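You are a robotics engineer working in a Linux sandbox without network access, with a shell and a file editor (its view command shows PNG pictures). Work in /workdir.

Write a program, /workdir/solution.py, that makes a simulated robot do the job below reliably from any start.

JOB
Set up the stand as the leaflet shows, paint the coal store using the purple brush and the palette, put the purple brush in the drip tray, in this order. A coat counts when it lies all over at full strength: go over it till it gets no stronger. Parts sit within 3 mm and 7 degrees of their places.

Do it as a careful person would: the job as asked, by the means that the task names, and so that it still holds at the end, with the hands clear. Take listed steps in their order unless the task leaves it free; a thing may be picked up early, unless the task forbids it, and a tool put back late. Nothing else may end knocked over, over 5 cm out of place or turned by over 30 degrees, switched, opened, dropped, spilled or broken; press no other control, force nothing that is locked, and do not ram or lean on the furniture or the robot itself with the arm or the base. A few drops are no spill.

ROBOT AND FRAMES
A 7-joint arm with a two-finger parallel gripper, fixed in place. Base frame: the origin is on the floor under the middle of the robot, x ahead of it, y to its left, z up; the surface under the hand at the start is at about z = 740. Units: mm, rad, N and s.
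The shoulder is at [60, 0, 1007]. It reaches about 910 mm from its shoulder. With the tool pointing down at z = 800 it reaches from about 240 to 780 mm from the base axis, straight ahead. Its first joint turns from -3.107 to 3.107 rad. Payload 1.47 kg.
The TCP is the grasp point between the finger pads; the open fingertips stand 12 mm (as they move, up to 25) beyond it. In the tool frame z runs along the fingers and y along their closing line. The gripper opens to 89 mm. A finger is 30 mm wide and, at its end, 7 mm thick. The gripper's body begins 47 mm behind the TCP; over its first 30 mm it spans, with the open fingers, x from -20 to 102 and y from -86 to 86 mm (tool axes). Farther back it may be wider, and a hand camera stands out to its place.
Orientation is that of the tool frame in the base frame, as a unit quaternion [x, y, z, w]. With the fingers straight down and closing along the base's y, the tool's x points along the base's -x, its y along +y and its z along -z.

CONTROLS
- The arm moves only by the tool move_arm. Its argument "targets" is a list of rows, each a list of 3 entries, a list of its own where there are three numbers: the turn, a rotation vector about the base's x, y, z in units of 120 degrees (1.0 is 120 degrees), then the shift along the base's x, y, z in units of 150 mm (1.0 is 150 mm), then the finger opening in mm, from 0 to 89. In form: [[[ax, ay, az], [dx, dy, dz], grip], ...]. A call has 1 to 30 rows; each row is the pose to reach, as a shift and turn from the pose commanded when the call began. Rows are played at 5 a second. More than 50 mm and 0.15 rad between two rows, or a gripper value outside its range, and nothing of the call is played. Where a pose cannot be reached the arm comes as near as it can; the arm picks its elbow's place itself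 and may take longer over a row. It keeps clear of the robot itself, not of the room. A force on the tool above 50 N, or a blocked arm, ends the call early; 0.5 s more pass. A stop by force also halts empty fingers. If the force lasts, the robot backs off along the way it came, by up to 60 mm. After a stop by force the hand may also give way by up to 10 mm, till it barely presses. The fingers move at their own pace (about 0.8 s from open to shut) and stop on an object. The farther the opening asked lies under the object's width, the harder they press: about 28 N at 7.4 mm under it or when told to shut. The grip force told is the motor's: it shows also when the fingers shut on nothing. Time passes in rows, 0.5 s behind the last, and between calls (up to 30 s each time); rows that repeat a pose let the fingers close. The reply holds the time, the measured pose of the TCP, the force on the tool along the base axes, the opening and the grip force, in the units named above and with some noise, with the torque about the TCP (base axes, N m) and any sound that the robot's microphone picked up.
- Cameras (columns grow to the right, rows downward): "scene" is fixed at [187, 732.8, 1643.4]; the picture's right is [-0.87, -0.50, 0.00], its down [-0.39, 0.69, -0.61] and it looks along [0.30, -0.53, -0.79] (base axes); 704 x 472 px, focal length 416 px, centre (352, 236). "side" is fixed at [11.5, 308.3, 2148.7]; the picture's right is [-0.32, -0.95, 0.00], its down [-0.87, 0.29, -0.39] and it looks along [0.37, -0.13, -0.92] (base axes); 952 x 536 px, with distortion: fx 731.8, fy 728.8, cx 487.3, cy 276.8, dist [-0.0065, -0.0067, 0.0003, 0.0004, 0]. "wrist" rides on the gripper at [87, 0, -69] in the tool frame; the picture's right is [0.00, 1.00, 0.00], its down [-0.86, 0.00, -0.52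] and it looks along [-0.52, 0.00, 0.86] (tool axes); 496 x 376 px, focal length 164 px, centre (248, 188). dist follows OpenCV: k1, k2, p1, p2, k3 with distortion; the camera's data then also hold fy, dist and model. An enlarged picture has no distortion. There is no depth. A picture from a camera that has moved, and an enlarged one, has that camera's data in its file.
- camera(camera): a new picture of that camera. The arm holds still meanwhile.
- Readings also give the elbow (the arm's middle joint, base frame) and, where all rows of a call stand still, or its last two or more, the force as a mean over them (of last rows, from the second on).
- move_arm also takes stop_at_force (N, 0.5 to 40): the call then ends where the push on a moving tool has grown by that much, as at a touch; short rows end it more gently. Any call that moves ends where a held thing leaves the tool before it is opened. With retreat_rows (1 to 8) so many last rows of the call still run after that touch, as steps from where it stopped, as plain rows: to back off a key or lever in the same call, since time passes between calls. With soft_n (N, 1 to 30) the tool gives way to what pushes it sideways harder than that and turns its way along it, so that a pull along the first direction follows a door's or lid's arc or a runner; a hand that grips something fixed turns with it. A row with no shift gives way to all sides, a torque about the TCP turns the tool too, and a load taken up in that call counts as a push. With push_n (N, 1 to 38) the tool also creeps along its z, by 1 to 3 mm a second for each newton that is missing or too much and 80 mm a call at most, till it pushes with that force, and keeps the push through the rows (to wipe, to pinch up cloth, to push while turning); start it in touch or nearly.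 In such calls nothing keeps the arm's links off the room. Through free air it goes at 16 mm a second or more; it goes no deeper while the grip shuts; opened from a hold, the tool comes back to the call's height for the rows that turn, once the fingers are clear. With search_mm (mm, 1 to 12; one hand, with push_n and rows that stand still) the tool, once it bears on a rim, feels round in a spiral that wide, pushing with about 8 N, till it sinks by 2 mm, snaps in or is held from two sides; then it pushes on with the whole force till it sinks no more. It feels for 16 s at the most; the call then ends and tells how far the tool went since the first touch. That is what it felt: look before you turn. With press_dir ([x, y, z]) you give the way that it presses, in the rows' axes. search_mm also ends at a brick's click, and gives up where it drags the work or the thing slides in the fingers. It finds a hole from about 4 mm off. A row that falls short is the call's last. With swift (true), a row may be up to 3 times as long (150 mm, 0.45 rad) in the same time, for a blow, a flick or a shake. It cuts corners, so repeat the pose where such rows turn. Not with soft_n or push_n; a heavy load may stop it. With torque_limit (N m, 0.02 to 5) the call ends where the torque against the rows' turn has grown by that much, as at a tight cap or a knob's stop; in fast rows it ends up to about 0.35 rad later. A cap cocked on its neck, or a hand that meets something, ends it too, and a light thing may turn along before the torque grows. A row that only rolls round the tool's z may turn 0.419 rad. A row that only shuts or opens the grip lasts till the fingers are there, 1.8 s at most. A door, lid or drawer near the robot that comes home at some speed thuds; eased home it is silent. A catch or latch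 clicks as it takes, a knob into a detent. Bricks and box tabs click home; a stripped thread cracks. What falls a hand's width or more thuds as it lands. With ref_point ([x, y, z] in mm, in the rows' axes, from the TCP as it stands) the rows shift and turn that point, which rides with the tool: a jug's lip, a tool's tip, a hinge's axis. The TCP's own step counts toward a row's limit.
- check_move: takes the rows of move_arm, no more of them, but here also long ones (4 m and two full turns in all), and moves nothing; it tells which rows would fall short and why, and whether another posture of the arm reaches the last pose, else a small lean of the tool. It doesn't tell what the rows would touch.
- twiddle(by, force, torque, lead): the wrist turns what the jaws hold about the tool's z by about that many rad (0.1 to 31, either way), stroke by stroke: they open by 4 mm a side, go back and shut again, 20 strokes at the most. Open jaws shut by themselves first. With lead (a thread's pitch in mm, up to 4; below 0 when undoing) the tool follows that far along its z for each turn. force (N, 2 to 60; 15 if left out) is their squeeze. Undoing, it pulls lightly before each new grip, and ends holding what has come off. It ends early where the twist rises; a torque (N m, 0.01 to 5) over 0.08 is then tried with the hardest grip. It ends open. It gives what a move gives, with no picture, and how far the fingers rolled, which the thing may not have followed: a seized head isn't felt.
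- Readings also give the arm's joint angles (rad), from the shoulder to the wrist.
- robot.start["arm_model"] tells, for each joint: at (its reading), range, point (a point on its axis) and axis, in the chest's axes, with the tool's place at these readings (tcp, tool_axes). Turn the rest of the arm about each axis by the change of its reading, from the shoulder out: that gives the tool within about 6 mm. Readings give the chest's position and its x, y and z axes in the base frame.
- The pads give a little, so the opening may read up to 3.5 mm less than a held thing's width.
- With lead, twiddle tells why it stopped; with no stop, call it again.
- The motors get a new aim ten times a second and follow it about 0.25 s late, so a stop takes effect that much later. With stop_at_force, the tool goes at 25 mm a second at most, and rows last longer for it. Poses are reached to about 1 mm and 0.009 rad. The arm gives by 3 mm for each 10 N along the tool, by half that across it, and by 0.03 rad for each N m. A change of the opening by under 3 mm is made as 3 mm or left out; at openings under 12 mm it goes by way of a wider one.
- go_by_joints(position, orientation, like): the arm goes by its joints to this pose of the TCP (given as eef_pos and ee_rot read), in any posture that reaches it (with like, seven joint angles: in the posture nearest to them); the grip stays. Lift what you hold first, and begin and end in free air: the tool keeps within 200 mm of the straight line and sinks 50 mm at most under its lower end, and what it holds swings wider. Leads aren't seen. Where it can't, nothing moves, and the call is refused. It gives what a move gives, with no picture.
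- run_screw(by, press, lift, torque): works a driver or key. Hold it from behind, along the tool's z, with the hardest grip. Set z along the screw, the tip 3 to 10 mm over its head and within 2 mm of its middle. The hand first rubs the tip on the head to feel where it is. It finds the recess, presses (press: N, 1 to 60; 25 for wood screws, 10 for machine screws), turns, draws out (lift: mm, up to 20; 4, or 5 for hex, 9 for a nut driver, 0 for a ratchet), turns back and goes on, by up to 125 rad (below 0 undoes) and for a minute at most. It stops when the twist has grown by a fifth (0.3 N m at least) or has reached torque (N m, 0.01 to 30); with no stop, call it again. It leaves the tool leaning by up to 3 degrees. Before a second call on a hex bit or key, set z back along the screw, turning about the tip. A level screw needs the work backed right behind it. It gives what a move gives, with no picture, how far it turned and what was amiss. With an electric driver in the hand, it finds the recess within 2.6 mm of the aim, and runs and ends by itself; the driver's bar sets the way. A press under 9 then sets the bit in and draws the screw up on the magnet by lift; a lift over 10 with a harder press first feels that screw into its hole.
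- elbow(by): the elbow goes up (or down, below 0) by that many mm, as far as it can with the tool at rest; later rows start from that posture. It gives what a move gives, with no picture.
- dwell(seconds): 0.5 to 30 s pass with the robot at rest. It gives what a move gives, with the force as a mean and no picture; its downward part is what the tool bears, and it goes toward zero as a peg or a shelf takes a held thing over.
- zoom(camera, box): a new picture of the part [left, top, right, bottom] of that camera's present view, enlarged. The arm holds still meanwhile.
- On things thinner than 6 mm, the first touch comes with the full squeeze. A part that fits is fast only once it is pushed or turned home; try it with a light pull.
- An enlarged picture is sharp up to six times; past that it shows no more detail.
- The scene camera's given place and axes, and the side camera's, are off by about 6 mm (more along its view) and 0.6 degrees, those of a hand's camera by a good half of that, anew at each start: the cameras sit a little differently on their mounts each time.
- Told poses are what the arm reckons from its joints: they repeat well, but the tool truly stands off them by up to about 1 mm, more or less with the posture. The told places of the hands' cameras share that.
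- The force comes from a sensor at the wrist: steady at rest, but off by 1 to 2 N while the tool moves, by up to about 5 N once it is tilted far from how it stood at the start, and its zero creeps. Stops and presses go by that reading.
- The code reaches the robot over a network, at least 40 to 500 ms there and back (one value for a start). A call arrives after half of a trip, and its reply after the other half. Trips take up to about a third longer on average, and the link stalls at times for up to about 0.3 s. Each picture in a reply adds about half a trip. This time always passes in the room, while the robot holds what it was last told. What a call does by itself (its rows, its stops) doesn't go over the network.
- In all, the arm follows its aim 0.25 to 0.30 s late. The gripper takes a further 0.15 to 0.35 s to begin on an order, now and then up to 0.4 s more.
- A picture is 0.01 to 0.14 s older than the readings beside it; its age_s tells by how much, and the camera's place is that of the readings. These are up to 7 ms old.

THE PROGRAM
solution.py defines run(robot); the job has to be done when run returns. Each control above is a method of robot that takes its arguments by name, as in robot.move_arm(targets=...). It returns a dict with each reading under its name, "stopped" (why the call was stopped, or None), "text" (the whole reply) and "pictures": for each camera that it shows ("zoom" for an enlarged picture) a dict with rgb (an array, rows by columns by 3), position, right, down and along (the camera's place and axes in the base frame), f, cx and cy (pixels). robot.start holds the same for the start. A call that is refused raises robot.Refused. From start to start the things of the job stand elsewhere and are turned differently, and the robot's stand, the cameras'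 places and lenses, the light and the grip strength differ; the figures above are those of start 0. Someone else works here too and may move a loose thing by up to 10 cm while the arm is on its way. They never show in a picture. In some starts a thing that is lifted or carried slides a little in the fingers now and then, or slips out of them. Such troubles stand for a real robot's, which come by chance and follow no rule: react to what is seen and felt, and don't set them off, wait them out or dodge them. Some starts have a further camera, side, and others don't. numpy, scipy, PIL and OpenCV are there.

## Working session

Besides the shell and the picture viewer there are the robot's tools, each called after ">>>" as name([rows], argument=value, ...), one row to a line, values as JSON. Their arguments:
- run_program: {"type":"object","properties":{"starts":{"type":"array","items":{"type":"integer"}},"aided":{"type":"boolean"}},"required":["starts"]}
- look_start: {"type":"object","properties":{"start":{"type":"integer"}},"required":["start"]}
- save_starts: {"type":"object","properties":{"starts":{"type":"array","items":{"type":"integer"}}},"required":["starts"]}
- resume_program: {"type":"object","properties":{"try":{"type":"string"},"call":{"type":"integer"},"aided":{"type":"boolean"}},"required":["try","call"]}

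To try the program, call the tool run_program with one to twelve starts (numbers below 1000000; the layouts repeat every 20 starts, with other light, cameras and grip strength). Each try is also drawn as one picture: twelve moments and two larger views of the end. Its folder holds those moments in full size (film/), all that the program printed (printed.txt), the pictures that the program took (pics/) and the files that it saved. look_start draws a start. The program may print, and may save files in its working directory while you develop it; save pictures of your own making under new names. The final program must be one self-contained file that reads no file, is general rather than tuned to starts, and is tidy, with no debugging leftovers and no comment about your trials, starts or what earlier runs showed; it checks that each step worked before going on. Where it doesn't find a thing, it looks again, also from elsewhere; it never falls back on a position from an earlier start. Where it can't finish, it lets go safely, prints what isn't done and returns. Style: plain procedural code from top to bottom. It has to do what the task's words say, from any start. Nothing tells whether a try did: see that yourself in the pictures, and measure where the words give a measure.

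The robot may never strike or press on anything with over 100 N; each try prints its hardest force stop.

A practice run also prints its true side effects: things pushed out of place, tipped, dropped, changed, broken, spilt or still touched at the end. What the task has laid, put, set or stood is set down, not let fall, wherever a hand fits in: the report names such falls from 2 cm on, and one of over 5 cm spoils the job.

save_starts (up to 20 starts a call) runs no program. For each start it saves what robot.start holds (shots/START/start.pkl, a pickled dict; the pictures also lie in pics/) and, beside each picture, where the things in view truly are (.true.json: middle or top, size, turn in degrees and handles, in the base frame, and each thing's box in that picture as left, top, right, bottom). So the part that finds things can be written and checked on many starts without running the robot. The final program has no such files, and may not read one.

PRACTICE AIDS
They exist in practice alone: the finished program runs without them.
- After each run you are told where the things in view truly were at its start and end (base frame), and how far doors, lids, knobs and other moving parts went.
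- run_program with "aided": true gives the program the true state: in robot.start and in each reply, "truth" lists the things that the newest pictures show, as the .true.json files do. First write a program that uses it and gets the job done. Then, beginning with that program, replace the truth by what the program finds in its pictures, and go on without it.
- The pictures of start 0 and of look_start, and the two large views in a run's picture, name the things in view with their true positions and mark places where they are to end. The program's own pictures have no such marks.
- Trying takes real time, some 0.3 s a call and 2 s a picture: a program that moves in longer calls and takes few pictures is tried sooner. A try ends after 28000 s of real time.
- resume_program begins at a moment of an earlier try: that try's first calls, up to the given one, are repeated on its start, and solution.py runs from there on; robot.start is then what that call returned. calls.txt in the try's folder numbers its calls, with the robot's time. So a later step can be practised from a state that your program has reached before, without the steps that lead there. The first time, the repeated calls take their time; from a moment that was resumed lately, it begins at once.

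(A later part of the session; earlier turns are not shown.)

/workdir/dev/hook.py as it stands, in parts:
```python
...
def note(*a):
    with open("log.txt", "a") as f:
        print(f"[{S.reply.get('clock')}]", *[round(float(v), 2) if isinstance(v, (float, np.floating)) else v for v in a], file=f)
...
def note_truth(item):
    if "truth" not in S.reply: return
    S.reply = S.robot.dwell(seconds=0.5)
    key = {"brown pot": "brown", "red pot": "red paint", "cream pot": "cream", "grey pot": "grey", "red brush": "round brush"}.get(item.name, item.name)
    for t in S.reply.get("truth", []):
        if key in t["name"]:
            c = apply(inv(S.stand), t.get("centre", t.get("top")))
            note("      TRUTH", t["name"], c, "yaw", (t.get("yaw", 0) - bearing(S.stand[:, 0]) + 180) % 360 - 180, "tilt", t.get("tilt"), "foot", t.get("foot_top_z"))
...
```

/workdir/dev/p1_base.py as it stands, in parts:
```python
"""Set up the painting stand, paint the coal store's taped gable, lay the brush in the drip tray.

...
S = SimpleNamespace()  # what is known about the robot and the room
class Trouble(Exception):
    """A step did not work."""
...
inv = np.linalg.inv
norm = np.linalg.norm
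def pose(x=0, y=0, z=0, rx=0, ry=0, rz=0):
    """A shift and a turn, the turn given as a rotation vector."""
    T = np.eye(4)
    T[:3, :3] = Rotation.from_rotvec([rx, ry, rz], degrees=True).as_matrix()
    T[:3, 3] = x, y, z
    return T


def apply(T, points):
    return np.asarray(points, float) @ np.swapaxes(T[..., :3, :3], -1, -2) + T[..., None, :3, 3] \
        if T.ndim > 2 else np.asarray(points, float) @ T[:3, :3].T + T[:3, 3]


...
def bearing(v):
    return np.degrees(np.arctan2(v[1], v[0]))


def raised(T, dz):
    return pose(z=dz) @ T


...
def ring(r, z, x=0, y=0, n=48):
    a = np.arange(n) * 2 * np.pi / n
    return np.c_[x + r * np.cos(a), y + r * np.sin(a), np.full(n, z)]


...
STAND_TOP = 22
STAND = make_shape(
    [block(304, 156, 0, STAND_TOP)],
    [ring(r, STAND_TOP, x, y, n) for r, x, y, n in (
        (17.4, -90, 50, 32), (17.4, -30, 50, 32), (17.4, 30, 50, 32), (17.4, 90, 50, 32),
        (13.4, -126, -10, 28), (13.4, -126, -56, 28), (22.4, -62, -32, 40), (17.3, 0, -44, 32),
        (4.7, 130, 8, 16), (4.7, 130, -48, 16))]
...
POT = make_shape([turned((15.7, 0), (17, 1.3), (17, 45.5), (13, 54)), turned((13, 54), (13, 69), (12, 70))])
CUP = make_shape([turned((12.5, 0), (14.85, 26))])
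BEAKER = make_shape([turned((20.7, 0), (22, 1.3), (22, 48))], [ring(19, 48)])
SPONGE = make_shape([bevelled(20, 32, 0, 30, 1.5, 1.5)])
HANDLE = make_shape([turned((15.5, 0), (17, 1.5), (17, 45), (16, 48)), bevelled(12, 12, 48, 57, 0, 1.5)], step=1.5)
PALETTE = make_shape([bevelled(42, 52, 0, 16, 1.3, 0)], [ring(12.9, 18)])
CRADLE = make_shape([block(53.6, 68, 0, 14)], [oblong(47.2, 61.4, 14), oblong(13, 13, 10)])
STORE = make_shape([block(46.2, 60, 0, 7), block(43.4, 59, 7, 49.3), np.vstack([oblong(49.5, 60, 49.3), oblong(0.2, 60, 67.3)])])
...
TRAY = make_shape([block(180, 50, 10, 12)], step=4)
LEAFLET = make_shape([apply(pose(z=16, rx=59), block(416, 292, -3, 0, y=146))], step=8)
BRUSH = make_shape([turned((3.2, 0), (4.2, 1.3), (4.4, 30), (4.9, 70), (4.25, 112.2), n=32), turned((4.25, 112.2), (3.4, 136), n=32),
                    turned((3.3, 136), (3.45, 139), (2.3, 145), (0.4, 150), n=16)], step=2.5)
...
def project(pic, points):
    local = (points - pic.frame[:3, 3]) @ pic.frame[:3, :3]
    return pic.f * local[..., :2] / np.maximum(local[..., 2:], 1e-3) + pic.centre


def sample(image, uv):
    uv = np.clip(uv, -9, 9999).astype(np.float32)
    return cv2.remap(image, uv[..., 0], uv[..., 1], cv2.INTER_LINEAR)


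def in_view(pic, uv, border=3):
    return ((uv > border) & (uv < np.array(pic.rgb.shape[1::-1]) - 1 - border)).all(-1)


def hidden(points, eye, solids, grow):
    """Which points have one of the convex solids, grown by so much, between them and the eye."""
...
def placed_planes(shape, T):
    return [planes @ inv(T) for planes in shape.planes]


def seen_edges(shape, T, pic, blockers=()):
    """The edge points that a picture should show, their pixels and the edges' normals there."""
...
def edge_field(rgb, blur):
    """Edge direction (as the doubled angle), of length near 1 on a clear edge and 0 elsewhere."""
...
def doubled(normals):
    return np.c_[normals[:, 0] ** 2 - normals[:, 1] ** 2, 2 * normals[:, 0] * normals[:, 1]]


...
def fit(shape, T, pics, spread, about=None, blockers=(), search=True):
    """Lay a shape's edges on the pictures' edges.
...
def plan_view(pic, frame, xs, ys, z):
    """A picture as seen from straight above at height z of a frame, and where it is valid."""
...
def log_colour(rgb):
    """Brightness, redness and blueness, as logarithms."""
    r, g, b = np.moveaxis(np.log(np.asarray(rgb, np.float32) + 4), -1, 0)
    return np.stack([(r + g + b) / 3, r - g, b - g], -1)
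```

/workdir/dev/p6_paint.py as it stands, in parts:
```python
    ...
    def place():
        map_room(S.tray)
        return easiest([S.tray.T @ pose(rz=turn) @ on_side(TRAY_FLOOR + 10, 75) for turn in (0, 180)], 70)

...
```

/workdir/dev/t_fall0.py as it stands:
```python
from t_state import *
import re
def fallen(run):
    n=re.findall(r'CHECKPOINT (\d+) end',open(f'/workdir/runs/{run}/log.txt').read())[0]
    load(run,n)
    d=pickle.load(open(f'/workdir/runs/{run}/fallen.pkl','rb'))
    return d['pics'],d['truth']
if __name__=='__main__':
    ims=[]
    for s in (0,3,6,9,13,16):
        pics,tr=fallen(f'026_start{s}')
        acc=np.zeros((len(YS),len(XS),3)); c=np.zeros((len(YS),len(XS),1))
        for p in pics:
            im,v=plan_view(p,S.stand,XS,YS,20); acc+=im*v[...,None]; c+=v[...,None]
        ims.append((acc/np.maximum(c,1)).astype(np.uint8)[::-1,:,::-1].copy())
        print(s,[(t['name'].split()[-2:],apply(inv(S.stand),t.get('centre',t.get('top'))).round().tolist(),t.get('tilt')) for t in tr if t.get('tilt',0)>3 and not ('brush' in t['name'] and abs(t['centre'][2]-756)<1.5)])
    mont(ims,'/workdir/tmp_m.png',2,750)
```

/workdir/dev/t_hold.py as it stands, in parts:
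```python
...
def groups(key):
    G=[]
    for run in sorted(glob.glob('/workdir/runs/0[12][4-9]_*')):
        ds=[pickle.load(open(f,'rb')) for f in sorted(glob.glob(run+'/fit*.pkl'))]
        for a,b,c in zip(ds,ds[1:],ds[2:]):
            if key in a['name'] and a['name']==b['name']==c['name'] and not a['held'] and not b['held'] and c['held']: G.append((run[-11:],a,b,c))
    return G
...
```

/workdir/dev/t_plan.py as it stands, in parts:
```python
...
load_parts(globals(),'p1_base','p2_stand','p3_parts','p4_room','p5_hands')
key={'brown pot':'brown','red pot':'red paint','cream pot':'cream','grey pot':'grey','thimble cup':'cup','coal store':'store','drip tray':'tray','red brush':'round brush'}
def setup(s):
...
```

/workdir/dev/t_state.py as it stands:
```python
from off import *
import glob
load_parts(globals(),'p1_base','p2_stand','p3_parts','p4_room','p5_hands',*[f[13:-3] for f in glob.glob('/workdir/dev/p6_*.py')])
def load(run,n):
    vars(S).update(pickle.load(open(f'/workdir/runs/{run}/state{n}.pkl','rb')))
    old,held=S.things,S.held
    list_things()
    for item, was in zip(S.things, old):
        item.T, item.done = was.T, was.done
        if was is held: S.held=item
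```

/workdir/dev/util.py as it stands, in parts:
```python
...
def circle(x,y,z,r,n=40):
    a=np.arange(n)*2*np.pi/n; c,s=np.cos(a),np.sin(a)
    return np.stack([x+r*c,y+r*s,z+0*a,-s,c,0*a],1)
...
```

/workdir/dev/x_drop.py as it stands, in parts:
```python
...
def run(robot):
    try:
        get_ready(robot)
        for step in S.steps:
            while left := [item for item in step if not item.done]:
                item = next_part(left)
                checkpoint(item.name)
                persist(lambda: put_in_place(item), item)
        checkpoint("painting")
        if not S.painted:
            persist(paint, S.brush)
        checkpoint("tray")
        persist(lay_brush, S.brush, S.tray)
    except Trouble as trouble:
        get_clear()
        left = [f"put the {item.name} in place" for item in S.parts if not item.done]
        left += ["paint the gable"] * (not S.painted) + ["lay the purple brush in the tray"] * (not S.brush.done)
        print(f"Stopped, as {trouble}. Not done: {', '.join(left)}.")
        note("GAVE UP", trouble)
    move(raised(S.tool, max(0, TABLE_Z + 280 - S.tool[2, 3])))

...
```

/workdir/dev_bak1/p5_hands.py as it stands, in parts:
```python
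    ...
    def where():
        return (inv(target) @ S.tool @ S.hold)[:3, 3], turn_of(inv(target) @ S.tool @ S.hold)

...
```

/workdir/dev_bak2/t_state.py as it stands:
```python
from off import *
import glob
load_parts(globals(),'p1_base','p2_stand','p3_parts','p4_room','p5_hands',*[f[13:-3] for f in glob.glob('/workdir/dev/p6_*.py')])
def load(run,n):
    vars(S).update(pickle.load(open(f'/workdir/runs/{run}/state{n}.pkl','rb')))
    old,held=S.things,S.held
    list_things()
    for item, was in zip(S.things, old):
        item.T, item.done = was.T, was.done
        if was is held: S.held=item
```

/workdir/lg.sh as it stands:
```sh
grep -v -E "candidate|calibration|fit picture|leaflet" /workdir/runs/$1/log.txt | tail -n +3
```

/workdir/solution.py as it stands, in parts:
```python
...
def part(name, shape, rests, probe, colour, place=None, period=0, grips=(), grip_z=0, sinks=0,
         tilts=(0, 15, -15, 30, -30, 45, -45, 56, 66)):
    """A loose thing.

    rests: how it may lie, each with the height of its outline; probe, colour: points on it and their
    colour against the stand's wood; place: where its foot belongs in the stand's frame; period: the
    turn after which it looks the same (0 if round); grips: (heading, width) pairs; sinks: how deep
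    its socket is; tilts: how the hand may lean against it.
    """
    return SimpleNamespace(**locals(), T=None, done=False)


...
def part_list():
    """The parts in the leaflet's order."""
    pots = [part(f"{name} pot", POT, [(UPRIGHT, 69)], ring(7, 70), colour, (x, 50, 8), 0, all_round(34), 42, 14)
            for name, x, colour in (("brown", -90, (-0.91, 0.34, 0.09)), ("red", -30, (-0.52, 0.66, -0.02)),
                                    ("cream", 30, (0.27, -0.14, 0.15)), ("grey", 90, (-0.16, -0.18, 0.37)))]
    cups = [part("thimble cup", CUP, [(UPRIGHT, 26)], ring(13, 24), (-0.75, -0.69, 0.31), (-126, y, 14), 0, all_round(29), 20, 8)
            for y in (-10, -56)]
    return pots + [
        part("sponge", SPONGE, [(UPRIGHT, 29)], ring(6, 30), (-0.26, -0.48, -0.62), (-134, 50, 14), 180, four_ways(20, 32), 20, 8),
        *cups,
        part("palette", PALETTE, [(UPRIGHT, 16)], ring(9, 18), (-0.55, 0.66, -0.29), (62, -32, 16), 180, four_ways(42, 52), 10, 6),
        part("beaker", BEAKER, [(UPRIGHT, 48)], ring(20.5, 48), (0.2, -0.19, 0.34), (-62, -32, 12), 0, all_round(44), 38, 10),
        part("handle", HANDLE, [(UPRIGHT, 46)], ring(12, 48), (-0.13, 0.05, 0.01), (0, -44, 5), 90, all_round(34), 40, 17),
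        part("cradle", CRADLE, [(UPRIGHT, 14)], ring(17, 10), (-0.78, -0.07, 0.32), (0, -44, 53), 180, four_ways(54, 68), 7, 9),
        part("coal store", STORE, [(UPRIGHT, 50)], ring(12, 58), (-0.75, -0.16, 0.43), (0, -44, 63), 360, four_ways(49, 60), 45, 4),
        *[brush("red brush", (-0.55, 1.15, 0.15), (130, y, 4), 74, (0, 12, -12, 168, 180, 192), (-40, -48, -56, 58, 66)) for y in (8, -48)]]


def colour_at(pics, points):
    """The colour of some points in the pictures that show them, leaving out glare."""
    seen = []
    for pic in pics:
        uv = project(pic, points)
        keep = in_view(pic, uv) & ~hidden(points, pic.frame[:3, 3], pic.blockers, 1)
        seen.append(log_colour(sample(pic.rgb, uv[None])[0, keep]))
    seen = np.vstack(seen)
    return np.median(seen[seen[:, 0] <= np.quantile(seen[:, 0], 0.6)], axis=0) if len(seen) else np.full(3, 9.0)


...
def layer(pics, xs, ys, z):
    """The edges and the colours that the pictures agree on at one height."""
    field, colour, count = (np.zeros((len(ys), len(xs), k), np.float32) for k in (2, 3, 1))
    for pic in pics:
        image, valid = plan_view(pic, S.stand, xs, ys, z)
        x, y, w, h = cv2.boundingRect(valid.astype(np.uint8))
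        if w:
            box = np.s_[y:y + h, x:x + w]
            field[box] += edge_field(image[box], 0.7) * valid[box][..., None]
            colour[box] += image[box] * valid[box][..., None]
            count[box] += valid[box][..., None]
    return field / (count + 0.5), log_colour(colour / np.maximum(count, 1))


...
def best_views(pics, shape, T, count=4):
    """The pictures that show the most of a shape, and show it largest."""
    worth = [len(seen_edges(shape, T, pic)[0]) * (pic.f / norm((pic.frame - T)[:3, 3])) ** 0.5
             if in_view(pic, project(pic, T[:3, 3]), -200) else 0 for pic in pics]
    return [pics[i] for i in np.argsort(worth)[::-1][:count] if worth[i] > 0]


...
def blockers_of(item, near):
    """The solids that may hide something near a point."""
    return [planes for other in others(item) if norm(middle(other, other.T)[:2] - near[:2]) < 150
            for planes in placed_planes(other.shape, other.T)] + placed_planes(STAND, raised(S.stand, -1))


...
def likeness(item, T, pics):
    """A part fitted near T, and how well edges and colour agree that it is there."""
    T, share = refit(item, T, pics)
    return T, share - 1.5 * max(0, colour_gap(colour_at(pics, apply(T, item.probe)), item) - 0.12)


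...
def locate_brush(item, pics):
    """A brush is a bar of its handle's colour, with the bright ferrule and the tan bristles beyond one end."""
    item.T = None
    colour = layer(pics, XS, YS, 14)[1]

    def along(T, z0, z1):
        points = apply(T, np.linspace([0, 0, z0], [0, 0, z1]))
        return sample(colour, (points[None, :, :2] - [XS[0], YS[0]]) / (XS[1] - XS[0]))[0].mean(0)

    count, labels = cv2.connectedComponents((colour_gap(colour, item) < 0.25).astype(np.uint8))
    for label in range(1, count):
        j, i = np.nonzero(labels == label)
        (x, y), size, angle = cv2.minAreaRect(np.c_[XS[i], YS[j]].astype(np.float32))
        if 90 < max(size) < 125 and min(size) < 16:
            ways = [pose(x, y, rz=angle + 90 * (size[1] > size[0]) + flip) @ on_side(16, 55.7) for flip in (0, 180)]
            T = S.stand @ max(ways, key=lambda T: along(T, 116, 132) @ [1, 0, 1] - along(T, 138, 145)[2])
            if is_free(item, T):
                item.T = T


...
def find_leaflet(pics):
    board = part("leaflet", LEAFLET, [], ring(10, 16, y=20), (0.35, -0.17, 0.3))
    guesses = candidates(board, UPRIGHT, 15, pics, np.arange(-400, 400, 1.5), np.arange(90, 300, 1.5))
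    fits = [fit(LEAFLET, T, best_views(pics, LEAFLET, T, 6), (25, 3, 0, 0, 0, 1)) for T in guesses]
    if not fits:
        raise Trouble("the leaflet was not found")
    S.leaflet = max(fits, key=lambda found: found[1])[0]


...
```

```bash
cd /workdir && python3 - <<'E'
import re,glob,numpy as np
for f in sorted(glob.glob('runs/025*/log.txt')+glob.glob('runs/026*/log.txt')):
    a=[]
    for l in open(f):
        m=re.search(r'joints \[(.*?)\] planned \[(.*?)\]',l)
        if m: a.append([np.array(x.split(),float) for x in m.groups()])
    a=np.array(a)
    print(f,len(a),'max|q3|',abs(a[:,0,2]).max(),'min q2',a[:,0,1].min(),'max dev',abs(a[:,0]-a[:,1]).max(0).round(1))
E
sh lg.sh 026_start9 | cut -c1-200 | grep travel | head -8;  sh lg.sh 025_start16 | cut -c1-200 | grep travel | sed 's/.*joints//' | sed -n '20,60p'
```

```text
runs/025_start1/log.txt 32 max|q3| 0.8 min q2 -0.38 max dev [0.4 0.1 0.7 0.  0.8 0.1 0.3]
runs/025_start11/log.txt 39 max|q3| 0.82 min q2 -0.37 max dev [0.6 0.2 0.8 0.  1.  0.1 0.6]
runs/025_start15/log.txt 30 max|q3| 0.89 min q2 0.11 max dev [0.6 0.2 0.9 0.1 1.  0.2 0.4]
runs/025_start16/log.txt 64 max|q3| 1.98 min q2 -0.69 max dev [2.  0.7 2.  0.  0.7 0.2 0.5]
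runs/025_start18/log.txt 31 max|q3| 0.65 min q2 -0.56 max dev [0.6 0.1 0.6 0.  0.4 0.1 0.2]
runs/025_start2/log.txt 33 max|q3| 0.73 min q2 -0.59 max dev [0.7 0.1 0.7 0.  0.6 0.1 0.3]
runs/025_start3/log.txt 28 max|q3| 0.68 min q2 -0.12 max dev [0.6 0.1 0.7 0.  0.6 0.  0.4]
runs/025_start4/log.txt 23 max|q3| 0.7 min q2 -0.25 max dev [0.6 0.1 0.7 0.  0.4 0.1 0.2]
runs/025_start6/log.txt 26 max|q3| 0.88 min q2 -0.49 max dev [0.9 0.1 0.9 0.  0.6 0.1 0.3]
runs/025_start7/log.txt 15 max|q3| 1.08 min q2 -0.18 max dev [1.1 0.1 1.1 0.  0.5 0.1 0.3]
runs/025_start8/log.txt 26 max|q3| 0.72 min q2 -0.57 max dev [0.6 0.1 0.7 0.  0.5 0.1 0.3]
runs/025_start9/log.txt 24 max|q3| 0.8 min q2 -0.62 max dev [0.8 0.1 0.8 0.  0.3 0.1 0.3]
runs/026_start0/log.txt 19 max|q3| 1.9 min q2 -0.16 max dev [2.1 0.8 1.9 0.1 3.1 1.4 2.6]
runs/026_start13/log.txt 23 max|q3| 2.04 min q2 -1.13 max dev [2.5 1.9 2.1 0.1 3.5 0.8 2.4]
runs/026_start16/log.txt 12 max|q3| 2.67 min q2 -0.97 max dev [2.9 1.9 2.7 0.2 1.8 0.7 1.3]
runs/026_start3/log.txt 20 max|q3| 1.2 min q2 0.2 max dev [1.1 0.7 1.2 0.2 2.2 1.1 1.3]
runs/026_start6/log.txt 20 max|q3| 1.01 min q2 -0.15 max dev [0.8 0.2 1.  0.  0.7 0.2 0.4]
runs/026_start9/log.txt 7 max|q3| 2.36 min q2 -1.43 max dev [2.4 2.2 2.4 0.1 1.3 1.  0.5]
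[83.9] travel 8 rows, height 97.66 joints [-0.07  0.22  0.04  2.13  0.09  1.04  0.27] planned [-0.03  0.22  0.    2.13  0.1   1.04  0.27]
[98.9] travel 22 rows, height 84.9 joints [-0.01  0.55  0.63  2.04  0.12  0.24 -0.84] planned [ 0.55  0.46  0.07  1.99  0.81  0.36 -1.33]
[110.0] travel 8 rows, height 101.31 joints [ 0.79  0.82  0.34  1.24 -0.27  1.12  0.09] planned [ 1.    0.8  -0.    1.24 -0.    1.1  -0.04]
[122.4] travel 19 rows, height 82.3 joints [ 1.89  1.19 -1.51  2.42 -0.73 -0.25  2.  ] planned [ 0.61  0.22 -0.01  2.32 -1.93  0.8   2.51]
[143.2] travel 30 rows, height 387.31 joints [ 2.89 -0.57 -2.02  2.25  0.79  0.13 -1.68] planned [ 0.74  0.29  0.03  2.17  1.44  0.53 -2.05]
[160.3] travel 30 rows, height 178.6 joints [ 2.43 -0.23 -2.36  2.2  -0.24  0.79  1.  ] planned [ 0.05  0.17 -0.    2.2   0.    0.78  0.82]
[172.7] travel 14 rows, height 107.58 joints [ 3.06 -1.43 -1.55  1.4  -1.9   1.58  1.49] planned [ 0.78  0.81 -0.05  1.34 -0.56  0.71  1.24]
 [-0.02  0.08  0.47  2.35 -0.05  0.73  0.78] planned [ 0.46  0.07 -0.    2.35  0.    0.72  0.74]
 [ 0.18  0.5   0.78  1.93 -0.44  0.9  -0.64] planned [ 0.89  0.37  0.    1.94  0.01  0.83 -0.95]
 [-0.04  0.13  0.26  2.31 -0.05  0.71  1.36] planned [ 0.22  0.12 -0.    2.31  0.    0.71  1.32]
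 [ 0.22  0.44  0.74  1.92 -0.37  0.92 -0.43] planned [ 0.89  0.34 -0.    1.93 -0.    0.87 -0.69]
 [-0.15  0.25  0.26  2.18  0.16  1.    0.53] planned [0.1  0.24 0.   2.18 0.24 1.02 0.47]
 [ 0.2   0.26  0.2   2.09 -0.07  0.8   2.2 ] planned [ 0.39  0.26 -0.    2.08  0.    0.8   2.15]
 [ 0.42  0.03  0.05  2.51 -0.59  0.67 -1.15] planned [ 0.47  0.03 -0.    2.51 -0.58  0.67 -1.15]
 [ 0.59  0.28 -0.21  2.06  0.08  0.81  2.1 ] planned [ 0.39  0.27 -0.    2.07  0.    0.8   2.16]
 [ 0.63  0.31  0.28  1.9  -0.1   0.95 -0.61] planned [ 0.89  0.3  -0.    1.9  -0.    0.95 -0.68]
 [ 0.62 -0.1   0.37  2.4   0.05  0.84 -1.14] planned [ 0.99 -0.1  -0.    2.4   0.    0.84 -1.1 ]
 [ 0.55  0.33  0.56  2.18  1.69  0.37 -2.02] planned [ 1.04  0.28  0.03  2.19  1.75  0.51 -1.98]
 [0.17 0.39 0.26 1.9  0.44 1.35 0.7 ] planned [0.4  0.38 0.01 1.89 0.52 1.39 0.64]
 [0.7  0.34 0.39 2.1  0.22 0.37 2.42] planned [1.05 0.32 0.03 2.08 0.48 0.41 2.23]
 [ 0.61  0.58 -0.54  1.92  1.2   1.68 -2.58] planned [ 0.13  0.5   0.02  1.94  1.02  1.47 -2.49]
 [-0.92 -0.57  1.78  2.14  0.43  1.12  2.17] planned [ 0.97  0.15 -0.    2.16 -0.17  1.06  2.64]
 [ 0.    0.2   1.09  2.21 -0.65  0.97 -1.13] planned [ 1.06  0.09 -0.    2.23 -0.46  0.88 -1.26]
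 [0.11 0.48 0.69 1.83 0.07 1.31 0.78] planned [0.7  0.39 0.01 1.82 0.33 1.36 0.57]
 [ 0.29  0.14  0.83  2.16 -0.07  0.91  1.15] planned [1.09 0.09 0.   2.17 0.07 0.91 1.05]
 [0.12 0.52 0.68 1.79 0.08 1.36 0.76] planned [0.68 0.42 0.01 1.78 0.36 1.42 0.55]
 [ 0.3   0.15  0.81  2.19 -0.07  0.87  1.16] planned [1.09 0.11 0.   2.18 0.07 0.88 1.05]
 [0.13 0.51 0.67 1.79 0.1  1.36 0.75] planned [0.68 0.42 0.01 1.77 0.36 1.42 0.55]
 [ 0.33  0.18  0.79  2.18 -0.1   0.86  1.17] planned [1.09 0.13 0.   2.19 0.07 0.86 1.05]
 [0.14 0.51 0.66 1.79 0.1  1.36 0.75] planned [0.68 0.42 0.01 1.77 0.36 1.42 0.55]
 [ 0.35  0.2   0.77  2.2  -0.11  0.83  1.19] planned [1.09 0.14 0.   2.2  0.07 0.83 1.04]
 [ 0.02  0.18  1.07  2.21 -0.64  0.96 -1.14] planned [ 1.06  0.09 -0.    2.23 -0.46  0.88 -1.26]
 [0.13 0.51 0.67 1.79 0.1  1.36 0.75] planned [0.68 0.42 0.01 1.77 0.36 1.42 0.55]
 [ 0.32  0.14  0.8   2.16 -0.05  0.92  1.15] planned [1.09 0.1  0.   2.16 0.07 0.91 1.05]
 [0.14 0.5  0.65 1.79 0.1  1.36 0.75] planned [0.68 0.43 0.01 1.77 0.36 1.42 0.55]
 [ 0.33  0.15  0.78  2.18 -0.06  0.88  1.15] planned [1.09 0.11 0.   2.17 0.08 0.89 1.04]
 [0.15 0.51 0.64 1.78 0.11 1.37 0.74] planned [0.68 0.43 0.01 1.77 0.36 1.43 0.55]
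 [ 0.35  0.18  0.76  2.19 -0.07  0.86  1.14] planned [1.09 0.13 0.   2.18 0.08 0.86 1.04]
 [0.15 0.5  0.63 1.78 0.12 1.37 0.74] planned [0.68 0.43 0.01 1.77 0.36 1.43 0.55]
 [ 0.36  0.2   0.74  2.2  -0.09  0.83  1.17] planned [1.09 0.15 0.   2.19 0.08 0.84 1.03]
 [ 0.08  0.16  1.    2.21 -0.61  0.95 -1.15] planned [ 1.06  0.09 -0.    2.23 -0.46  0.88 -1.26]
 [0.16 0.5  0.62 1.79 0.13 1.37 0.73] planned [0.68 0.43 0.01 1.77 0.36 1.43 0.55]
 [ 0.36  0.15  0.74  2.14 -0.03  0.94  1.12] planned [1.08 0.11 0.   2.15 0.1  0.93 1.02]
 [0.18 0.52 0.6  1.76 0.14 1.4  0.72] planned [0.68 0.44 0.01 1.75 0.37 1.45 0.54]
 [ 0.38  0.17  0.72  2.16 -0.03  0.9   1.12] planned [1.08 0.12 0.   2.16 0.11 0.91 1.02]
 [0.19 0.51 0.59 1.76 0.14 1.4  0.72] planned [0.68 0.44 0.01 1.75 0.37 1.46 0.54]
 [ 0.4   0.18  0.71  2.17 -0.04  0.88  1.13] planned [1.08 0.14 0.   2.17 0.11 0.88 1.01]
 [0.2  0.51 0.57 1.76 0.15 1.41 0.71] planned [0.67 0.45 0.01 1.75 0.37 1.46 0.54]
```

```bash
cd /workdir && cat > dev/p3_parts.py <<'E'

# ---------------------------------------------------------------- finding the parts

UPRIGHT = np.eye(4)
XS, YS = np.arange(-480, 560, 1.5), np.arange(-290, 300, 1.5)  # the part of the table that is searched
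TILTS = (0, 15, -15, 30, -30, 45, -45, 56, 66, -56, 120, 135, -135)


def resting(shape, rx=0, ry=0):
    """A shape turned so and lying on the plane z = 0, its middle over the origin."""
    T = pose(rx=rx, ry=ry) @ pose(z=-shape.corners[:, 2].max() / 2)
    return raised(T, -apply(T, shape.corners)[:, 2].min())


def part(name, shape, level, probe, colour, place=None, period=0, grips=(), grip_z=0, sinks=0,
         falls=(), flank=None, tilts=TILTS):
    """A loose thing.

    level: the height of its outline; probe, colour: points on its top and their colour against the
    stand's wood; place: where its foot belongs in the stand's frame; period: the turn after which it
    looks the same (0 if round); grips: (heading, width) pairs; sinks: how deep its socket is;
    falls: the turns about x and y after which it may lie, showing the colour flank;
    tilts: how the hand may lean against it.
    """
    radius, height = shape.corners[:, :2].max(0).min() / 2, shape.corners[:, 2].max()
    return SimpleNamespace(**locals(), T=None, done=False, dropped=False,
                           rests=[resting(shape, *turn) for turn in falls],
                           core=np.vstack([ring(radius, z, n=6) for z in np.linspace(0.1, 0.9, 7) * height]))


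def all_round(width):
    return [(heading, width) for heading in range(0, 360, 15)]


def four_ways(w, d):
    return [(0, d), (180, d), (90, w), (270, w)]


def brush(name, colour, place, grip_z, headings, tilts):
    return part(name, BRUSH, 0, None, colour, place, 0, [(heading, 9.5) for heading in headings], grip_z, 18, [(0, 90)], None, tilts)


def list_things():
    """The parts, in the leaflet's steps, and the other things of the job."""
    side, end, over = (0, 90), (90, 0), (0, 180)
    pots = [part(f"{name} pot", POT, 69, ring(7, 70), colour, (x, 50, 8), 0, all_round(34), 42, 14, [side, over])
            for name, x, colour in (("brown", -90, (-0.91, 0.34, 0.09)), ("red", -30, (-0.52, 0.66, -0.02)),
                                    ("cream", 30, (0.27, -0.14, 0.15)), ("grey", 90, (-0.16, -0.18, 0.37)))]
    sponge = part("sponge", SPONGE, 29, ring(6, 30), (-0.26, -0.48, -0.62), (-134, 50, 14), 180, four_ways(20, 32), 20, 8, [side, end])
    cups = [part("thimble cup", CUP, 26, ring(13, 24), (-0.75, -0.69, 0.31), (-126, y, 14), 0, all_round(29), 20, 8,
                 [(0, 85), over], (-0.2, -0.67, 0.36)) for y in (-10, -56)]
    S.palette = part("palette", PALETTE, 16, ring(9, 18), (-0.55, 0.66, -0.29), (62, -32, 16), 180, four_ways(42, 52), 10, 6,
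                     [side, end, over], (-0.55, 0.2, 0.05))
    beaker = part("beaker", BEAKER, 48, ring(20.5, 48), (0.2, -0.19, 0.34), (-62, -32, 12), 0, all_round(44), 38, 10, [side, over])
    handle = part("handle", HANDLE, 46, ring(12, 48), (-0.13, 0.05, 0.01), (0, -44, 5), 90, all_round(34), 40, 17, [side], (-0.2, 0.08, -0.1))
    cradle = part("cradle", CRADLE, 14, ring(17, 10), (-0.78, -0.07, 0.32), (0, -44, 53), 180, four_ways(54, 68), 7, 9, [side, end, over])
    S.store = part("coal store", STORE, 50, ring(12, 58), (-0.75, -0.16, 0.43), (0, -44, 63), 360, four_ways(49, 60), 45, 4,
                   [(0, 88), end, (0, 144)], (-1.4, 0.35, 0.05))
    brushes = [brush("red brush", (-0.55, 1.15, 0.15), (130, y, 4), 74, (0, 12, -12, 168, 180, 192), (-40, -48, -56, 58, 66, 90))
               for y in (8, -48)]
    S.steps = [pots, [sponge, *cups, S.palette, beaker, handle], [cradle], [S.store], brushes]
    S.parts = sum(S.steps, [])
    S.brush = brush("purple brush", (-0.28, 0.4, 1.1), None, 58, (0, 12, -12), (105, 110, 115, 90))
    S.tray = part("drip tray", TRAY, 12, ring(12, 4), (0.37, -0.19, 0.33), period=180)
    S.things = [*S.parts, S.brush, S.tray]


def stands(T):
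    return T[2, 2] > 0.8


def looks(item, T):
    """Points of a part that rests as at T, and the colour seen at them from above."""
    if stands(T):
        return apply(T, item.probe), item.colour
    return apply(T, item.core), item.flank or item.colour


def colour_at(pics, points):
    """The colour of some points in the pictures that show them, leaving out glare."""
    seen = []
    for pic in pics:
        uv = project(pic, points)
        keep = in_view(pic, uv) & ~hidden(points, pic.frame[:3, 3], pic.blockers, 1)
        seen.append(log_colour(sample(pic.rgb, uv[None])[0, keep]))
    seen = np.vstack(seen)
    return np.median(seen[seen[:, 0] <= np.quantile(seen[:, 0], 0.6)], axis=0) if len(seen) else np.full(3, 9.0)


def colour_gap(seen, expected):
    weights = np.float32([0.4, 1, 1])
    return norm((seen - np.float32(S.wood + expected)) * weights, axis=-1) / (0.6 + norm(expected * weights))


def layer(pics, xs, ys, z):
    """The edges and the colours that the pictures agree on at one height."""
    field, colour, count = (np.zeros((len(ys), len(xs), k), np.float32) for k in (2, 3, 1))
    for pic in pics:
        image, valid = plan_view(pic, S.stand, xs, ys, z)
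        x, y, w, h = cv2.boundingRect(valid.astype(np.uint8))
        if w:
            box = np.s_[y:y + h, x:x + w]
            field[box] += edge_field(image[box], 0.7) * valid[box][..., None]
            colour[box] += image[box] * valid[box][..., None]
            count[box] += valid[box][..., None]
    return field / (count + 0.5), log_colour(colour / np.maximum(count, 1))


def candidates(item, rest, pics, xs=XS, ys=YS, count=3):
    """Scores and poses of the places where a part that rests so fits the pictures best."""
    lying = abs(rest[2, 2]) < 0.9
    rolls = lying and item.period < 180
    level = rest[2, 3] + item.level if stands(rest) else middle(item, rest)[2] if rolls else apply(rest, item.shape.corners)[:, 2].max()
    field, colour = layer(pics, xs, ys, level)
    step = xs[1] - xs[0]
    points, along = apply(rest, item.shape.edges[:, :3]), item.shape.edges[:, 3:6] @ rest[:3, :3].T
    keep = (abs(points[:, 2] - level) < 2.5) & (abs(along[:, 2]) < np.where(item.shape.edges[:, 12] > 0, 0.6, 0.1))
    points, along = points[keep], along[keep]
    probe, expected = looks(item, rest)
    half = int(norm(np.vstack([points, probe])[:, :2], axis=1).max() / step) + 2

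    def spread_over(image, points, weights):
        kernel = np.zeros((2 * half + 1,) * 2, np.float32)
        np.add.at(kernel, tuple(np.rint(points[:, 1::-1] / step + half).astype(int).T), weights / len(points))
        return cv2.filter2D(np.ascontiguousarray(image), -1, kernel, borderType=cv2.BORDER_CONSTANT)

    def off_colour(yaw):
        return np.maximum(colour_gap(spread_over(colour, apply(pose(rz=yaw), probe), 1), expected) - 0.08, 0)

    yaws = range(-20, 21) if item.shape is LEAFLET else range(0, 180, 3) if lying or item.period > 90 else [0]
    scores = np.array([sum(spread_over(field[..., k], apply(pose(rz=yaw), points), doubled(apply(pose(rz=yaw + 90), along))[:, k])
                           for k in (0, 1)) - (off_colour(yaw) if rolls else 0) for yaw in yaws])
    score = scores.max(0) - (0 if rolls else off_colour(0))
    found = []
    for _ in range(count):
        _, best, _, (i, j) = cv2.minMaxLoc(score)
        found += [(best, S.stand @ pose(xs[i], ys[j], rz=yaws[scores[:, j, i].argmax()] + flip) @ rest) for flip in (0, 180)[:1 + lying]]
        cv2.circle(score, (i, j), int(20 / step), -1, -1)
    return [(best, T) for best, T in found if best > 0.1]


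def best_views(pics, shape, T, count=4):
    """The pictures that show the most of a shape, and show it largest."""
    worth = [len(seen_edges(shape, T, pic)[0]) * (pic.f / norm((pic.frame - T)[:3, 3])) ** 0.5
             if in_view(pic, project(pic, T[:3, 3]), -200) else 0 for pic in pics]
    return [pics[i] for i in np.argsort(worth)[::-1][:count] if worth[i] > 0]


def others(item):
    return [other for other in S.things if other is not item and other.T is not None]


def middle(item, T):
    return apply(T, [0, 0, item.height / 2])


def blockers_of(item, near):
    """The solids that may hide something near a point."""
    return [planes for other in others(item) if norm(middle(other, other.T)[:2] - near[:2]) < 150
            for planes in placed_planes(other.shape, other.T)] + placed_planes(STAND, raised(S.stand, -1))


def refit(item, T, pics, reach=4):
    """Fit a part that rests near T. One that was dropped may lean on something."""
    pics, blockers = best_views(pics, item.shape, T), blockers_of(item, T[:3, 3])
    if abs(T[2, 2]) < 0.9:
        about, spread = pose(*middle(item, T), rz=bearing(T[:, 2])), [3 * reach, reach, 0.7, 0, 0.5, reach * 100 / item.height]
    else:
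        about, spread = T, [reach, reach, 0.7, 0, 0, 0 if not item.period else 45 if item.period == 90 else 1.5 * reach]
    level = fit(item.shape, T, pics, spread, about, blockers)
    if not item.dropped:
        return level
    spread[2:5] = 1.5 * reach, 3 * reach * (item.period > 90 or about is T), 3 * reach
    askew = fit(item.shape, level[0], pics, spread, pose(*middle(item, level[0]), rz=bearing(about[:, 0])), blockers)
    return askew if askew[1] > level[1] + 0.06 else level


def likeness(item, T, pics, reach=4):
    """A part fitted near T, and how well edges and colour agree that it is there."""
    T, share = refit(item, T, pics, reach)
    probe, expected = looks(item, T)
    return T, share - 1.5 * max(0, colour_gap(colour_at(pics, probe), expected) - 0.12)


def is_free(item, T):
    """Whether no other thing is known to be at this place."""
    points = apply(T, item.core)
    return not any(((points @ planes[:, :3].T + planes[:, 3]).max(1) < 2).mean() > 0.1
                   for other in others(item) for planes in placed_planes(other.shape, other.T))


def brush_candidates(item, z, pics):
    """A brush is a bar of its handle's colour, with the bright ferrule and the tan bristles beyond one end."""
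    colour = layer(pics, XS, YS, z - 2)[1]

    def along(T, z0, z1):
        points = apply(T, np.linspace([0, 0, z0], [0, 0, z1]))
        return sample(colour, (points[None, :, :2] - [XS[0], YS[0]]) / (XS[1] - XS[0]))[0].mean(0)

    count, labels = cv2.connectedComponents((colour_gap(colour, item.colour) < 0.25).astype(np.uint8))
    for label in range(1, count):
        j, i = np.nonzero(labels == label)
        (x, y), size, angle = cv2.minAreaRect(np.c_[XS[i], YS[j]].astype(np.float32))
        if 90 < max(size) < 125 and min(size) < 16:
            ways = [pose(x, y, z, rz=angle + 90 * (size[1] > size[0]) + flip) @ pose(-55.7, ry=90) for flip in (0, 180)]
            yield S.stand @ max(ways, key=lambda T: along(T, 116, 132) @ [1, 0, 1] - along(T, 138, 145)[2])


def locate(item, pics):
    """Look for a thing in the pictures: first as things are laid out, then as it may have fallen."""
    item.T, best = None, 0.42
    for item.dropped in (False, True):
        if item.shape is BRUSH:
            guesses = [T for z in ((5, 16, 27) if item.dropped else [16]) for T in brush_candidates(item, z, pics)]
        else:
            rests = [raised(rest, z) for rest in (UPRIGHT, *item.rests) for z in (0, 11, STAND_TOP)] if item.dropped else [UPRIGHT]
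            guesses = [T for _, T in sorted((found for rest in rests for found in candidates(item, rest, pics)), key=lambda found: -found[0])]
        for guess in [T for T in guesses if is_free(item, T)][:14]:
            T, score = likeness(item, guess, pics)
            note("  candidate", item.name, item.dropped, score, apply(inv(S.stand), middle(item, T)), np.degrees(np.arccos(T[2, 2])).round(), "from", apply(inv(S.stand), middle(item, guess)))
            if score > best:
                item.T, best = T, score
        if best > 0.56:
            return


def find_leaflet(pics):
    board = part("leaflet", LEAFLET, 15, ring(10, 16, y=20), (0.35, -0.17, 0.3))
    guesses = candidates(board, UPRIGHT, pics, np.arange(-400, 400, 1.5), np.arange(90, 300, 1.5))
    fits = [fit(LEAFLET, T, best_views(pics, LEAFLET, T, 6), (25, 3, 0, 0, 0, 1)) for _, T in guesses]
    if not fits:
        raise Trouble("the leaflet was not found")
    S.leaflet = max(fits, key=lambda found: found[1])[0]
E
cat > dev/t_fall2.py <<'E'
from t_fall0 import *
key={'brown pot':'brown','red pot':'red paint','cream pot':'cream','grey pot':'grey','thimble cup':'cup','coal store':'store','drip tray':'tray','red brush':'round brush'}
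verbose=len(sys.argv)>2
only=sys.argv[2].split(',') if verbose else None
if not verbose: note=lambda *a:None
s=int(sys.argv[1])
pics,tr=fallen(f'026_start{s}')
for it in S.things: it.T=None
for it in S.things:
    if only and not any(o in it.name for o in only): continue
    t0=time.time(); locate(it,pics)
    ts=[t for t in tr if key.get(it.name,it.name) in t['name']]
    cs=[apply(inv(S.stand),t.get('centre',t.get('top'))) for t in ts]
    if it.T is None: print(s,it.name,'NOT FOUND',[(c.round(),t.get('tilt')) for c,t in zip(cs,ts)],round(time.time()-t0)); continue
    m=apply(inv(S.stand),middle(it,it.T)); k=np.argmin([norm(c-m) for c in cs]); tilt=np.degrees(np.arccos(it.T[2,2]))
    bad=norm(cs[k]-m)>6 or abs(tilt-ts[k].get('tilt',0))>10
    print(s,it.name,'BAD' if bad else 'ok','dropped' if it.dropped else '',round(likeness(it,it.T,pics)[1],2),cs[k].round(),'err',(m-cs[k]).round(1),'tilt',round(tilt),ts[k].get('tilt'),round(time.time()-t0),flush=True)
pickle.dump([(it.T,it.dropped) for it in S.things],open(f'/tmp/fall{s}.pkl','wb'))
E
cd dev && export OMP_NUM_THREADS=1 OPENBLAS_NUM_THREADS=1 && (for s in 0 3 6 9 13 16; do echo $s; done | timeout 570 xargs -P 2 -I{} sh -c 'python3 t_fall2.py {} > /tmp/f_{}.txt 2>&1'); cat /tmp/f_*.txt
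```

```text
  candidate brown pot False 0.2303514266224089 [ 303.66 -109.62   34.88] 0.0 from [ 304.5 -110.    35. ]
  candidate brown pot True 0.27835469859997586 [107.58 151.13  16.74] 90.0 from [102. 151.  28.]
  candidate brown pot True 0.1679768824156198 [106.74 153.56  19.46] 86.0 from [102. 151.  28.]
  candidate brown pot True 0.28126061645979417 [107.59 151.17  16.77] 90.0 from [106.5 155.5  17. ]
  candidate brown pot True 0.07783010071060809 [108.37 155.47  17.86] 90.0 from [106.5 155.5  17. ]
  candidate brown pot True 0.2497968831259756 [310.75 -86.76  18.68] 85.0 from [309. -80.  17.]
  candidate brown pot True 0.316019741663622 [310.01 -86.16  24.51] 98.0 from [309. -80.  17.]
  candidate brown pot True 0.13332082145834506 [309.33 -80.84  28.07] 90.0 from [304.5 -81.5  28. ]
  candidate brown pot True 0.3022176758917984 [308.74 -84.59  29.16] 106.0 from [304.5 -81.5  28. ]
  candidate brown pot True 0.061659721938005174 [-152.66 -146.28   17.1 ] 90.0 from [-148.5 -150.5   17. ]
  candidate brown pot True -0.0885931734159966 [-154.54 -146.25   17.07] 90.0 from [-148.5 -150.5   17. ]
  candidate brown pot True 0.0630316957139061 [119.1  208.96  40.96] 82.0 from [120. 211.  39.]
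  candidate brown pot True 0.056591990736381326 [120.69 212.1   38.7 ] 90.0 from [120. 211.  39.]
  candidate brown pot True 0.2091163474003092 [ 303.53 -106.23   42.15] 9.0 from [ 304.5 -110.    35. ]
  candidate brown pot True -0.015342190315734694 [ 284.72 -131.76   16.42] 79.0 from [ 288.  -120.5   28. ]
0 brown pot NOT FOUND [(array([-251.,  -92.,   17.]), 90)] 37
  candidate red pot False 0.25342890405340024 [ 303.66 -109.62   34.88] 0.0 from [ 304.5 -110.    35. ]
  candidate red pot True 0.7431133453179167 [107.58 151.13  16.74] 90.0 from [102.  149.5  28. ]
  candidate red pot True 0.5464997291564941 [106.76 153.51  19.5 ] 86.0 from [102.  149.5  28. ]
  candidate red pot True 0.7390371326651279 [107.59 151.16  16.75] 90.0 from [106.5 154.   17. ]
  candidate red pot True 0.5437515377998352 [106.81 153.68  19.32] 86.0 from [106.5 154.   17. ]
  candidate red pot True 0.4396519958972931 [100.77 146.83  39.18] 90.0 from [ 99.  146.5  39. ]
  candidate red pot True 0.3607795536518097 [102.07 149.53  39.44] 90.0 from [ 99.  146.5  39. ]
  candidate red pot True -0.0668282961755301 [307.77 -86.22  16.79] 90.0 from [310.5 -75.5  17. ]
  candidate red pot True -0.03811791787242025 [310.02 -86.16  24.33] 98.0 from [310.5 -75.5  17. ]
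  candidate red pot True 0.3749384582042694 [ 303.53 -106.23   42.15] 9.0 from [ 304.5 -110.    35. ]
  candidate red pot True 0.422951877117157 [105.76 152.62  21.64] 87.0 from [ 82.5 151.   28. ]
  candidate red pot True 0.4581432044506073 [ 77.8  150.79  23.81] 94.0 from [ 82.5 151.   28. ]
  candidate red pot True 0.5324730277061462 [106.54 153.32  19.16] 85.0 from [ 79.5 155.5  17. ]
  candidate red pot True 0.4042636454105377 [ 79.84 152.98  17.28] 90.0 from [ 79.5 155.5  17. ]
  candidate red pot True -0.10848155849712504 [119.27 208.89  40.71] 82.0 from [121.5 211.   39. ]
0 red pot ok dropped 0.74 [108. 151.  17.] err [-0.2 -0.3 -0.4] tilt 90 90 35
  candidate cream pot False 0.4592423141002655 [ 274.84 -125.6    35.25] 0.0 from [ 276. -122.   35.]
  candidate cream pot False 0.4048718214035034 [ 265.87 -141.73   35.04] 0.0 from [ 262.5 -143.    35. ]
  candidate cream pot False -0.5981898550776341 [-334.95 -265.59   35.1 ] 0.0 from [-336. -260.   35.]
  candidate cream pot True 0.6692247986793518 [ 275.14 -145.46   17.55] 83.0 from [ 273. -146.   28.]
  candidate cream pot True 0.5960351824760437 [ 274.83 -147.04   16.86] 91.0 from [ 273. -146.   28.]
  candidate cream pot True 0.6647165417671204 [ 275.33 -145.63   17.11] 83.0 from [ 276.  -150.5   17. ]
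  candidate cream pot True 0.5860548615455627 [ 274.77 -147.15   16.87] 90.0 from [ 276.  -150.5   17. ]
  candidate cream pot True 0.5789191126823425 [ 275.26 -147.76   24.46] 92.0 from [ 271.5 -143.    39. ]
  candidate cream pot True 0.5174621939659119 [ 276.45 -132.04   38.96] 90.0 from [ 271.5 -143.    39. ]
  candidate cream pot True 0.1764381549418596 [-104.    160.45   25.29] 86.0 from [-91.5 157.   28. ]
  candidate cream pot True 0.24208756718151903 [-102.99  155.52   36.26] 105.0 from [-91.5 157.   28. ]
  candidate cream pot True 0.3037486313957937 [ 284.73 -131.77   16.43] 79.0 from [ 285.  -126.5   28. ]
  candidate cream pot True -0.036933174290359694 [ 288.2  -118.86   27.9 ] 90.0 from [ 285.  -126.5   28. ]
  candidate cream pot True 0.08620579337225306 [-96.75 154.1   39.13] 90.0 from [-99. 154.  39.]
  candidate cream pot True 0.2199248762492465 [-103.65  154.6    38.47] 106.0 from [-99. 154.  39.]
  candidate cream pot True 0.2801347002430662 [ 285.05 -131.86   15.97] 79.0 from [ 285.  -132.5   17. ]
  candidate cream pot True 0.5840709209442139 [ 274.8  -147.08   16.89] 90.0 from [ 285.  -132.5   17. ]
0 cream pot ok dropped 0.67 [ 276. -147.   17.] err [-0.4  1.2  0.4] tilt 83 90 37
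  candidate grey pot False 0.1910151239133978 [-447.18 -138.63   34.95] 0.0 from [-445.5 -135.5   35. ]
  candidate grey pot False 0.009175226927281455 [-452.98  -85.76   34.91] 0.0 from [-454.5  -86.    35. ]
  candidate grey pot False 0.2980614267633823 [ 232.69 -145.84   35.19] 0.0 from [ 231. -146.   35.]
  candidate grey pot True 0.3505488932132721 [-13.18 -96.7   18.07] 83.0 from [-28.5 -96.5  17. ]
  candidate grey pot True 0.2805221378803253 [-35.57 -96.85  16.97] 90.0 from [-28.5 -96.5  17. ]
  candidate grey pot True 0.3486688733100891 [-13.16 -96.79  17.81] 83.0 from [ -7.5 -96.5  17. ]
  candidate grey pot True 0.35463038086891174 [-12.6  -96.84  12.3 ] 97.0 from [ -7.5 -96.5  17. ]
  candidate grey pot True 0.247802037170224 [ 73.63 -95.13  17.23] 90.0 from [ 75.  -96.5  17. ]
  candidate grey pot True 0.3079179741126953 [ 80.61 -98.22  16.89] 90.0 from [ 75.  -96.5  17. ]
  candidate grey pot True 0.35268256068229675 [-14.24 -95.69  27.45] 90.0 from [-16.5 -93.5  28. ]
  candidate grey pot True 0.36504602432250977 [-14.05 -95.51  27.66] 90.0 from [-16.5 -93.5  28. ]
  candidate grey pot True 0.35215461254119873 [  90.8  -132.8    27.73] 90.0 from [  96. -134.   28.]
  candidate grey pot True 0.3615296483039856 [ 101.61 -132.67   28.02] 90.0 from [  96. -134.   28.]
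  candidate grey pot True 0.29955151677131653 [  1.78 -95.6   27.8 ] 90.0 from [  3. -95.  28.]
  candidate grey pot True 0.288410484790802 [  5.82 -95.39  27.63] 90.0 from [  3. -95.  28.]
  candidate grey pot True 0.3377442955970764 [  55.36 -213.98   38.93] 90.0 from [  64.5 -212.    39. ]
  candidate grey pot True 0.34955477714538574 [  65.87 -214.21   38.91] 90.0 from [  64.5 -212.    39. ]
0 grey pot NOT FOUND [(array([ 236., -113.,   17.]), 90)] 36
  candidate sponge False 0.5235620141029358 [-112.5  -131.35   14.61] 0.0 from [-112.5 -131.    15. ]
  candidate sponge True 0.8276364207267761 [-115.26 -133.74   11.69] 88.0 from [-115.5 -134.    10. ]
  candidate sponge True 0.7283821105957031 [-116.04 -134.37   10.41] 90.0 from [-115.5 -134.    10. ]
  candidate sponge True 0.6991299390792847 [-115.66 -133.23   12.38] 88.0 from [-114. -131.   21.]
  candidate sponge True 0.7011838555335999 [-115.66 -133.22   12.38] 92.0 from [-114. -131.   21.]
  candidate sponge True 0.6149617433547974 [-111.86 -131.69    8.69] 4.0 from [-112.5 -131.    15. ]
  candidate sponge True 0.533592939376831 [-112.85 -130.38   16.03] 90.0 from [-112.5 -129.5   16. ]
  candidate sponge True 0.46533483266830444 [-112.49 -130.28   16.11] 90.0 from [-112.5 -129.5   16. ]
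  candidate sponge True 0.4164465367794037 [-111.25 -127.67   25.7 ] 0.0 from [-111. -128.   26.]
  candidate sponge True 0.464783638715744 [-114.62 -133.79   31.93] 90.0 from [-114. -131.   32.]
  candidate sponge True 0.4606972634792328 [-114.62 -133.79   31.95] 90.0 from [-114. -131.   32.]
  candidate sponge True 0.3256615102291107 [-107.49 -127.36   27.25] 90.0 from [-109.5 -126.5   27. ]
  candidate sponge True 0.41435572504997253 [-107.12 -127.25   20.73] 89.0 from [-109.5 -126.5   27. ]
  candidate sponge True -0.6617595153458751 [-136.5   50.5   10. ] 90.0 from [-136.5   50.5   10. ]
  candidate sponge True -0.6617595153458751 [-136.5   50.5   10. ] 90.0 from [-136.5   50.5   10. ]
0 sponge ok dropped 0.82 [-115. -132.   12.] err [ 0.2 -1.4 -0.5] tilt 88 93 35
  candidate thimble cup False 0.769759476184845 [ 240.24 -152.27   12.88] 0.0 from [ 238.5 -152.    13. ]
  candidate thimble cup False 0.2892566247925592 [193.23 -91.42  12.86] 0.0 from [195.  -93.5  13. ]
  candidate thimble cup False 0.21341098845005035 [ 479.36 -169.     13.  ] 0.0 from [ 478.5 -168.5   13. ]
0 thimble cup ok  0.76 [ 241. -152.   13.] err [-0.3 -0.6 -0.3] tilt 0 0 1
  candidate thimble cup False 0.2892566247925592 [193.23 -91.42  12.86] 0.0 from [195.  -93.5  13. ]
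  candidate thimble cup False 0.21341098845005035 [ 479.36 -169.     13.  ] 0.0 from [ 478.5 -168.5   13. ]
  candidate thimble cup True 0.7866004705429077 [195.08 -93.53  12.97] 180.0 from [195.  -93.5  13. ]
  candidate thimble cup True 0.47499446236909826 [196.19 -94.34   7.88] 11.0 from [195.  -93.5  13. ]
  candidate thimble cup True 0.7958656549453735 [195.1  -93.1   13.81] 178.0 from [193.5 -92.   24. ]
  candidate thimble cup True -0.009359110906283608 [-398.28  -78.53   13.71] 85.0 from [-408.    -78.5    13.66]
  candidate thimble cup True 0.012840810601548625 [-418.23  -78.71   13.84] 85.0 from [-408.    -78.5    13.66]
  candidate thimble cup True 0.3251510560512543 [189.84 -90.24  24.7 ] 85.0 from [196.5  -93.5   24.66]
  candidate thimble cup True 0.31596294045448303 [190.94 -96.47  24.78] 85.0 from [196.5  -93.5   24.66]
  candidate thimble cup True 0.06142936640299168 [  87.48 -218.99   24.75] 85.0 from [  90.   -219.5    24.66]
  candidate thimble cup True 0.048338368055519665 [  88.77 -221.82   21.47] 91.0 from [  90.   -219.5    24.66]
  candidate thimble cup True 0.07870409259516131 [ -9.67 -99.08   9.13] 78.0 from [-19.5  -98.    13.66]
  candidate thimble cup True 0.05844509834502032 [ -12.45 -100.32   13.55] 85.0 from [-19.5  -98.    13.66]
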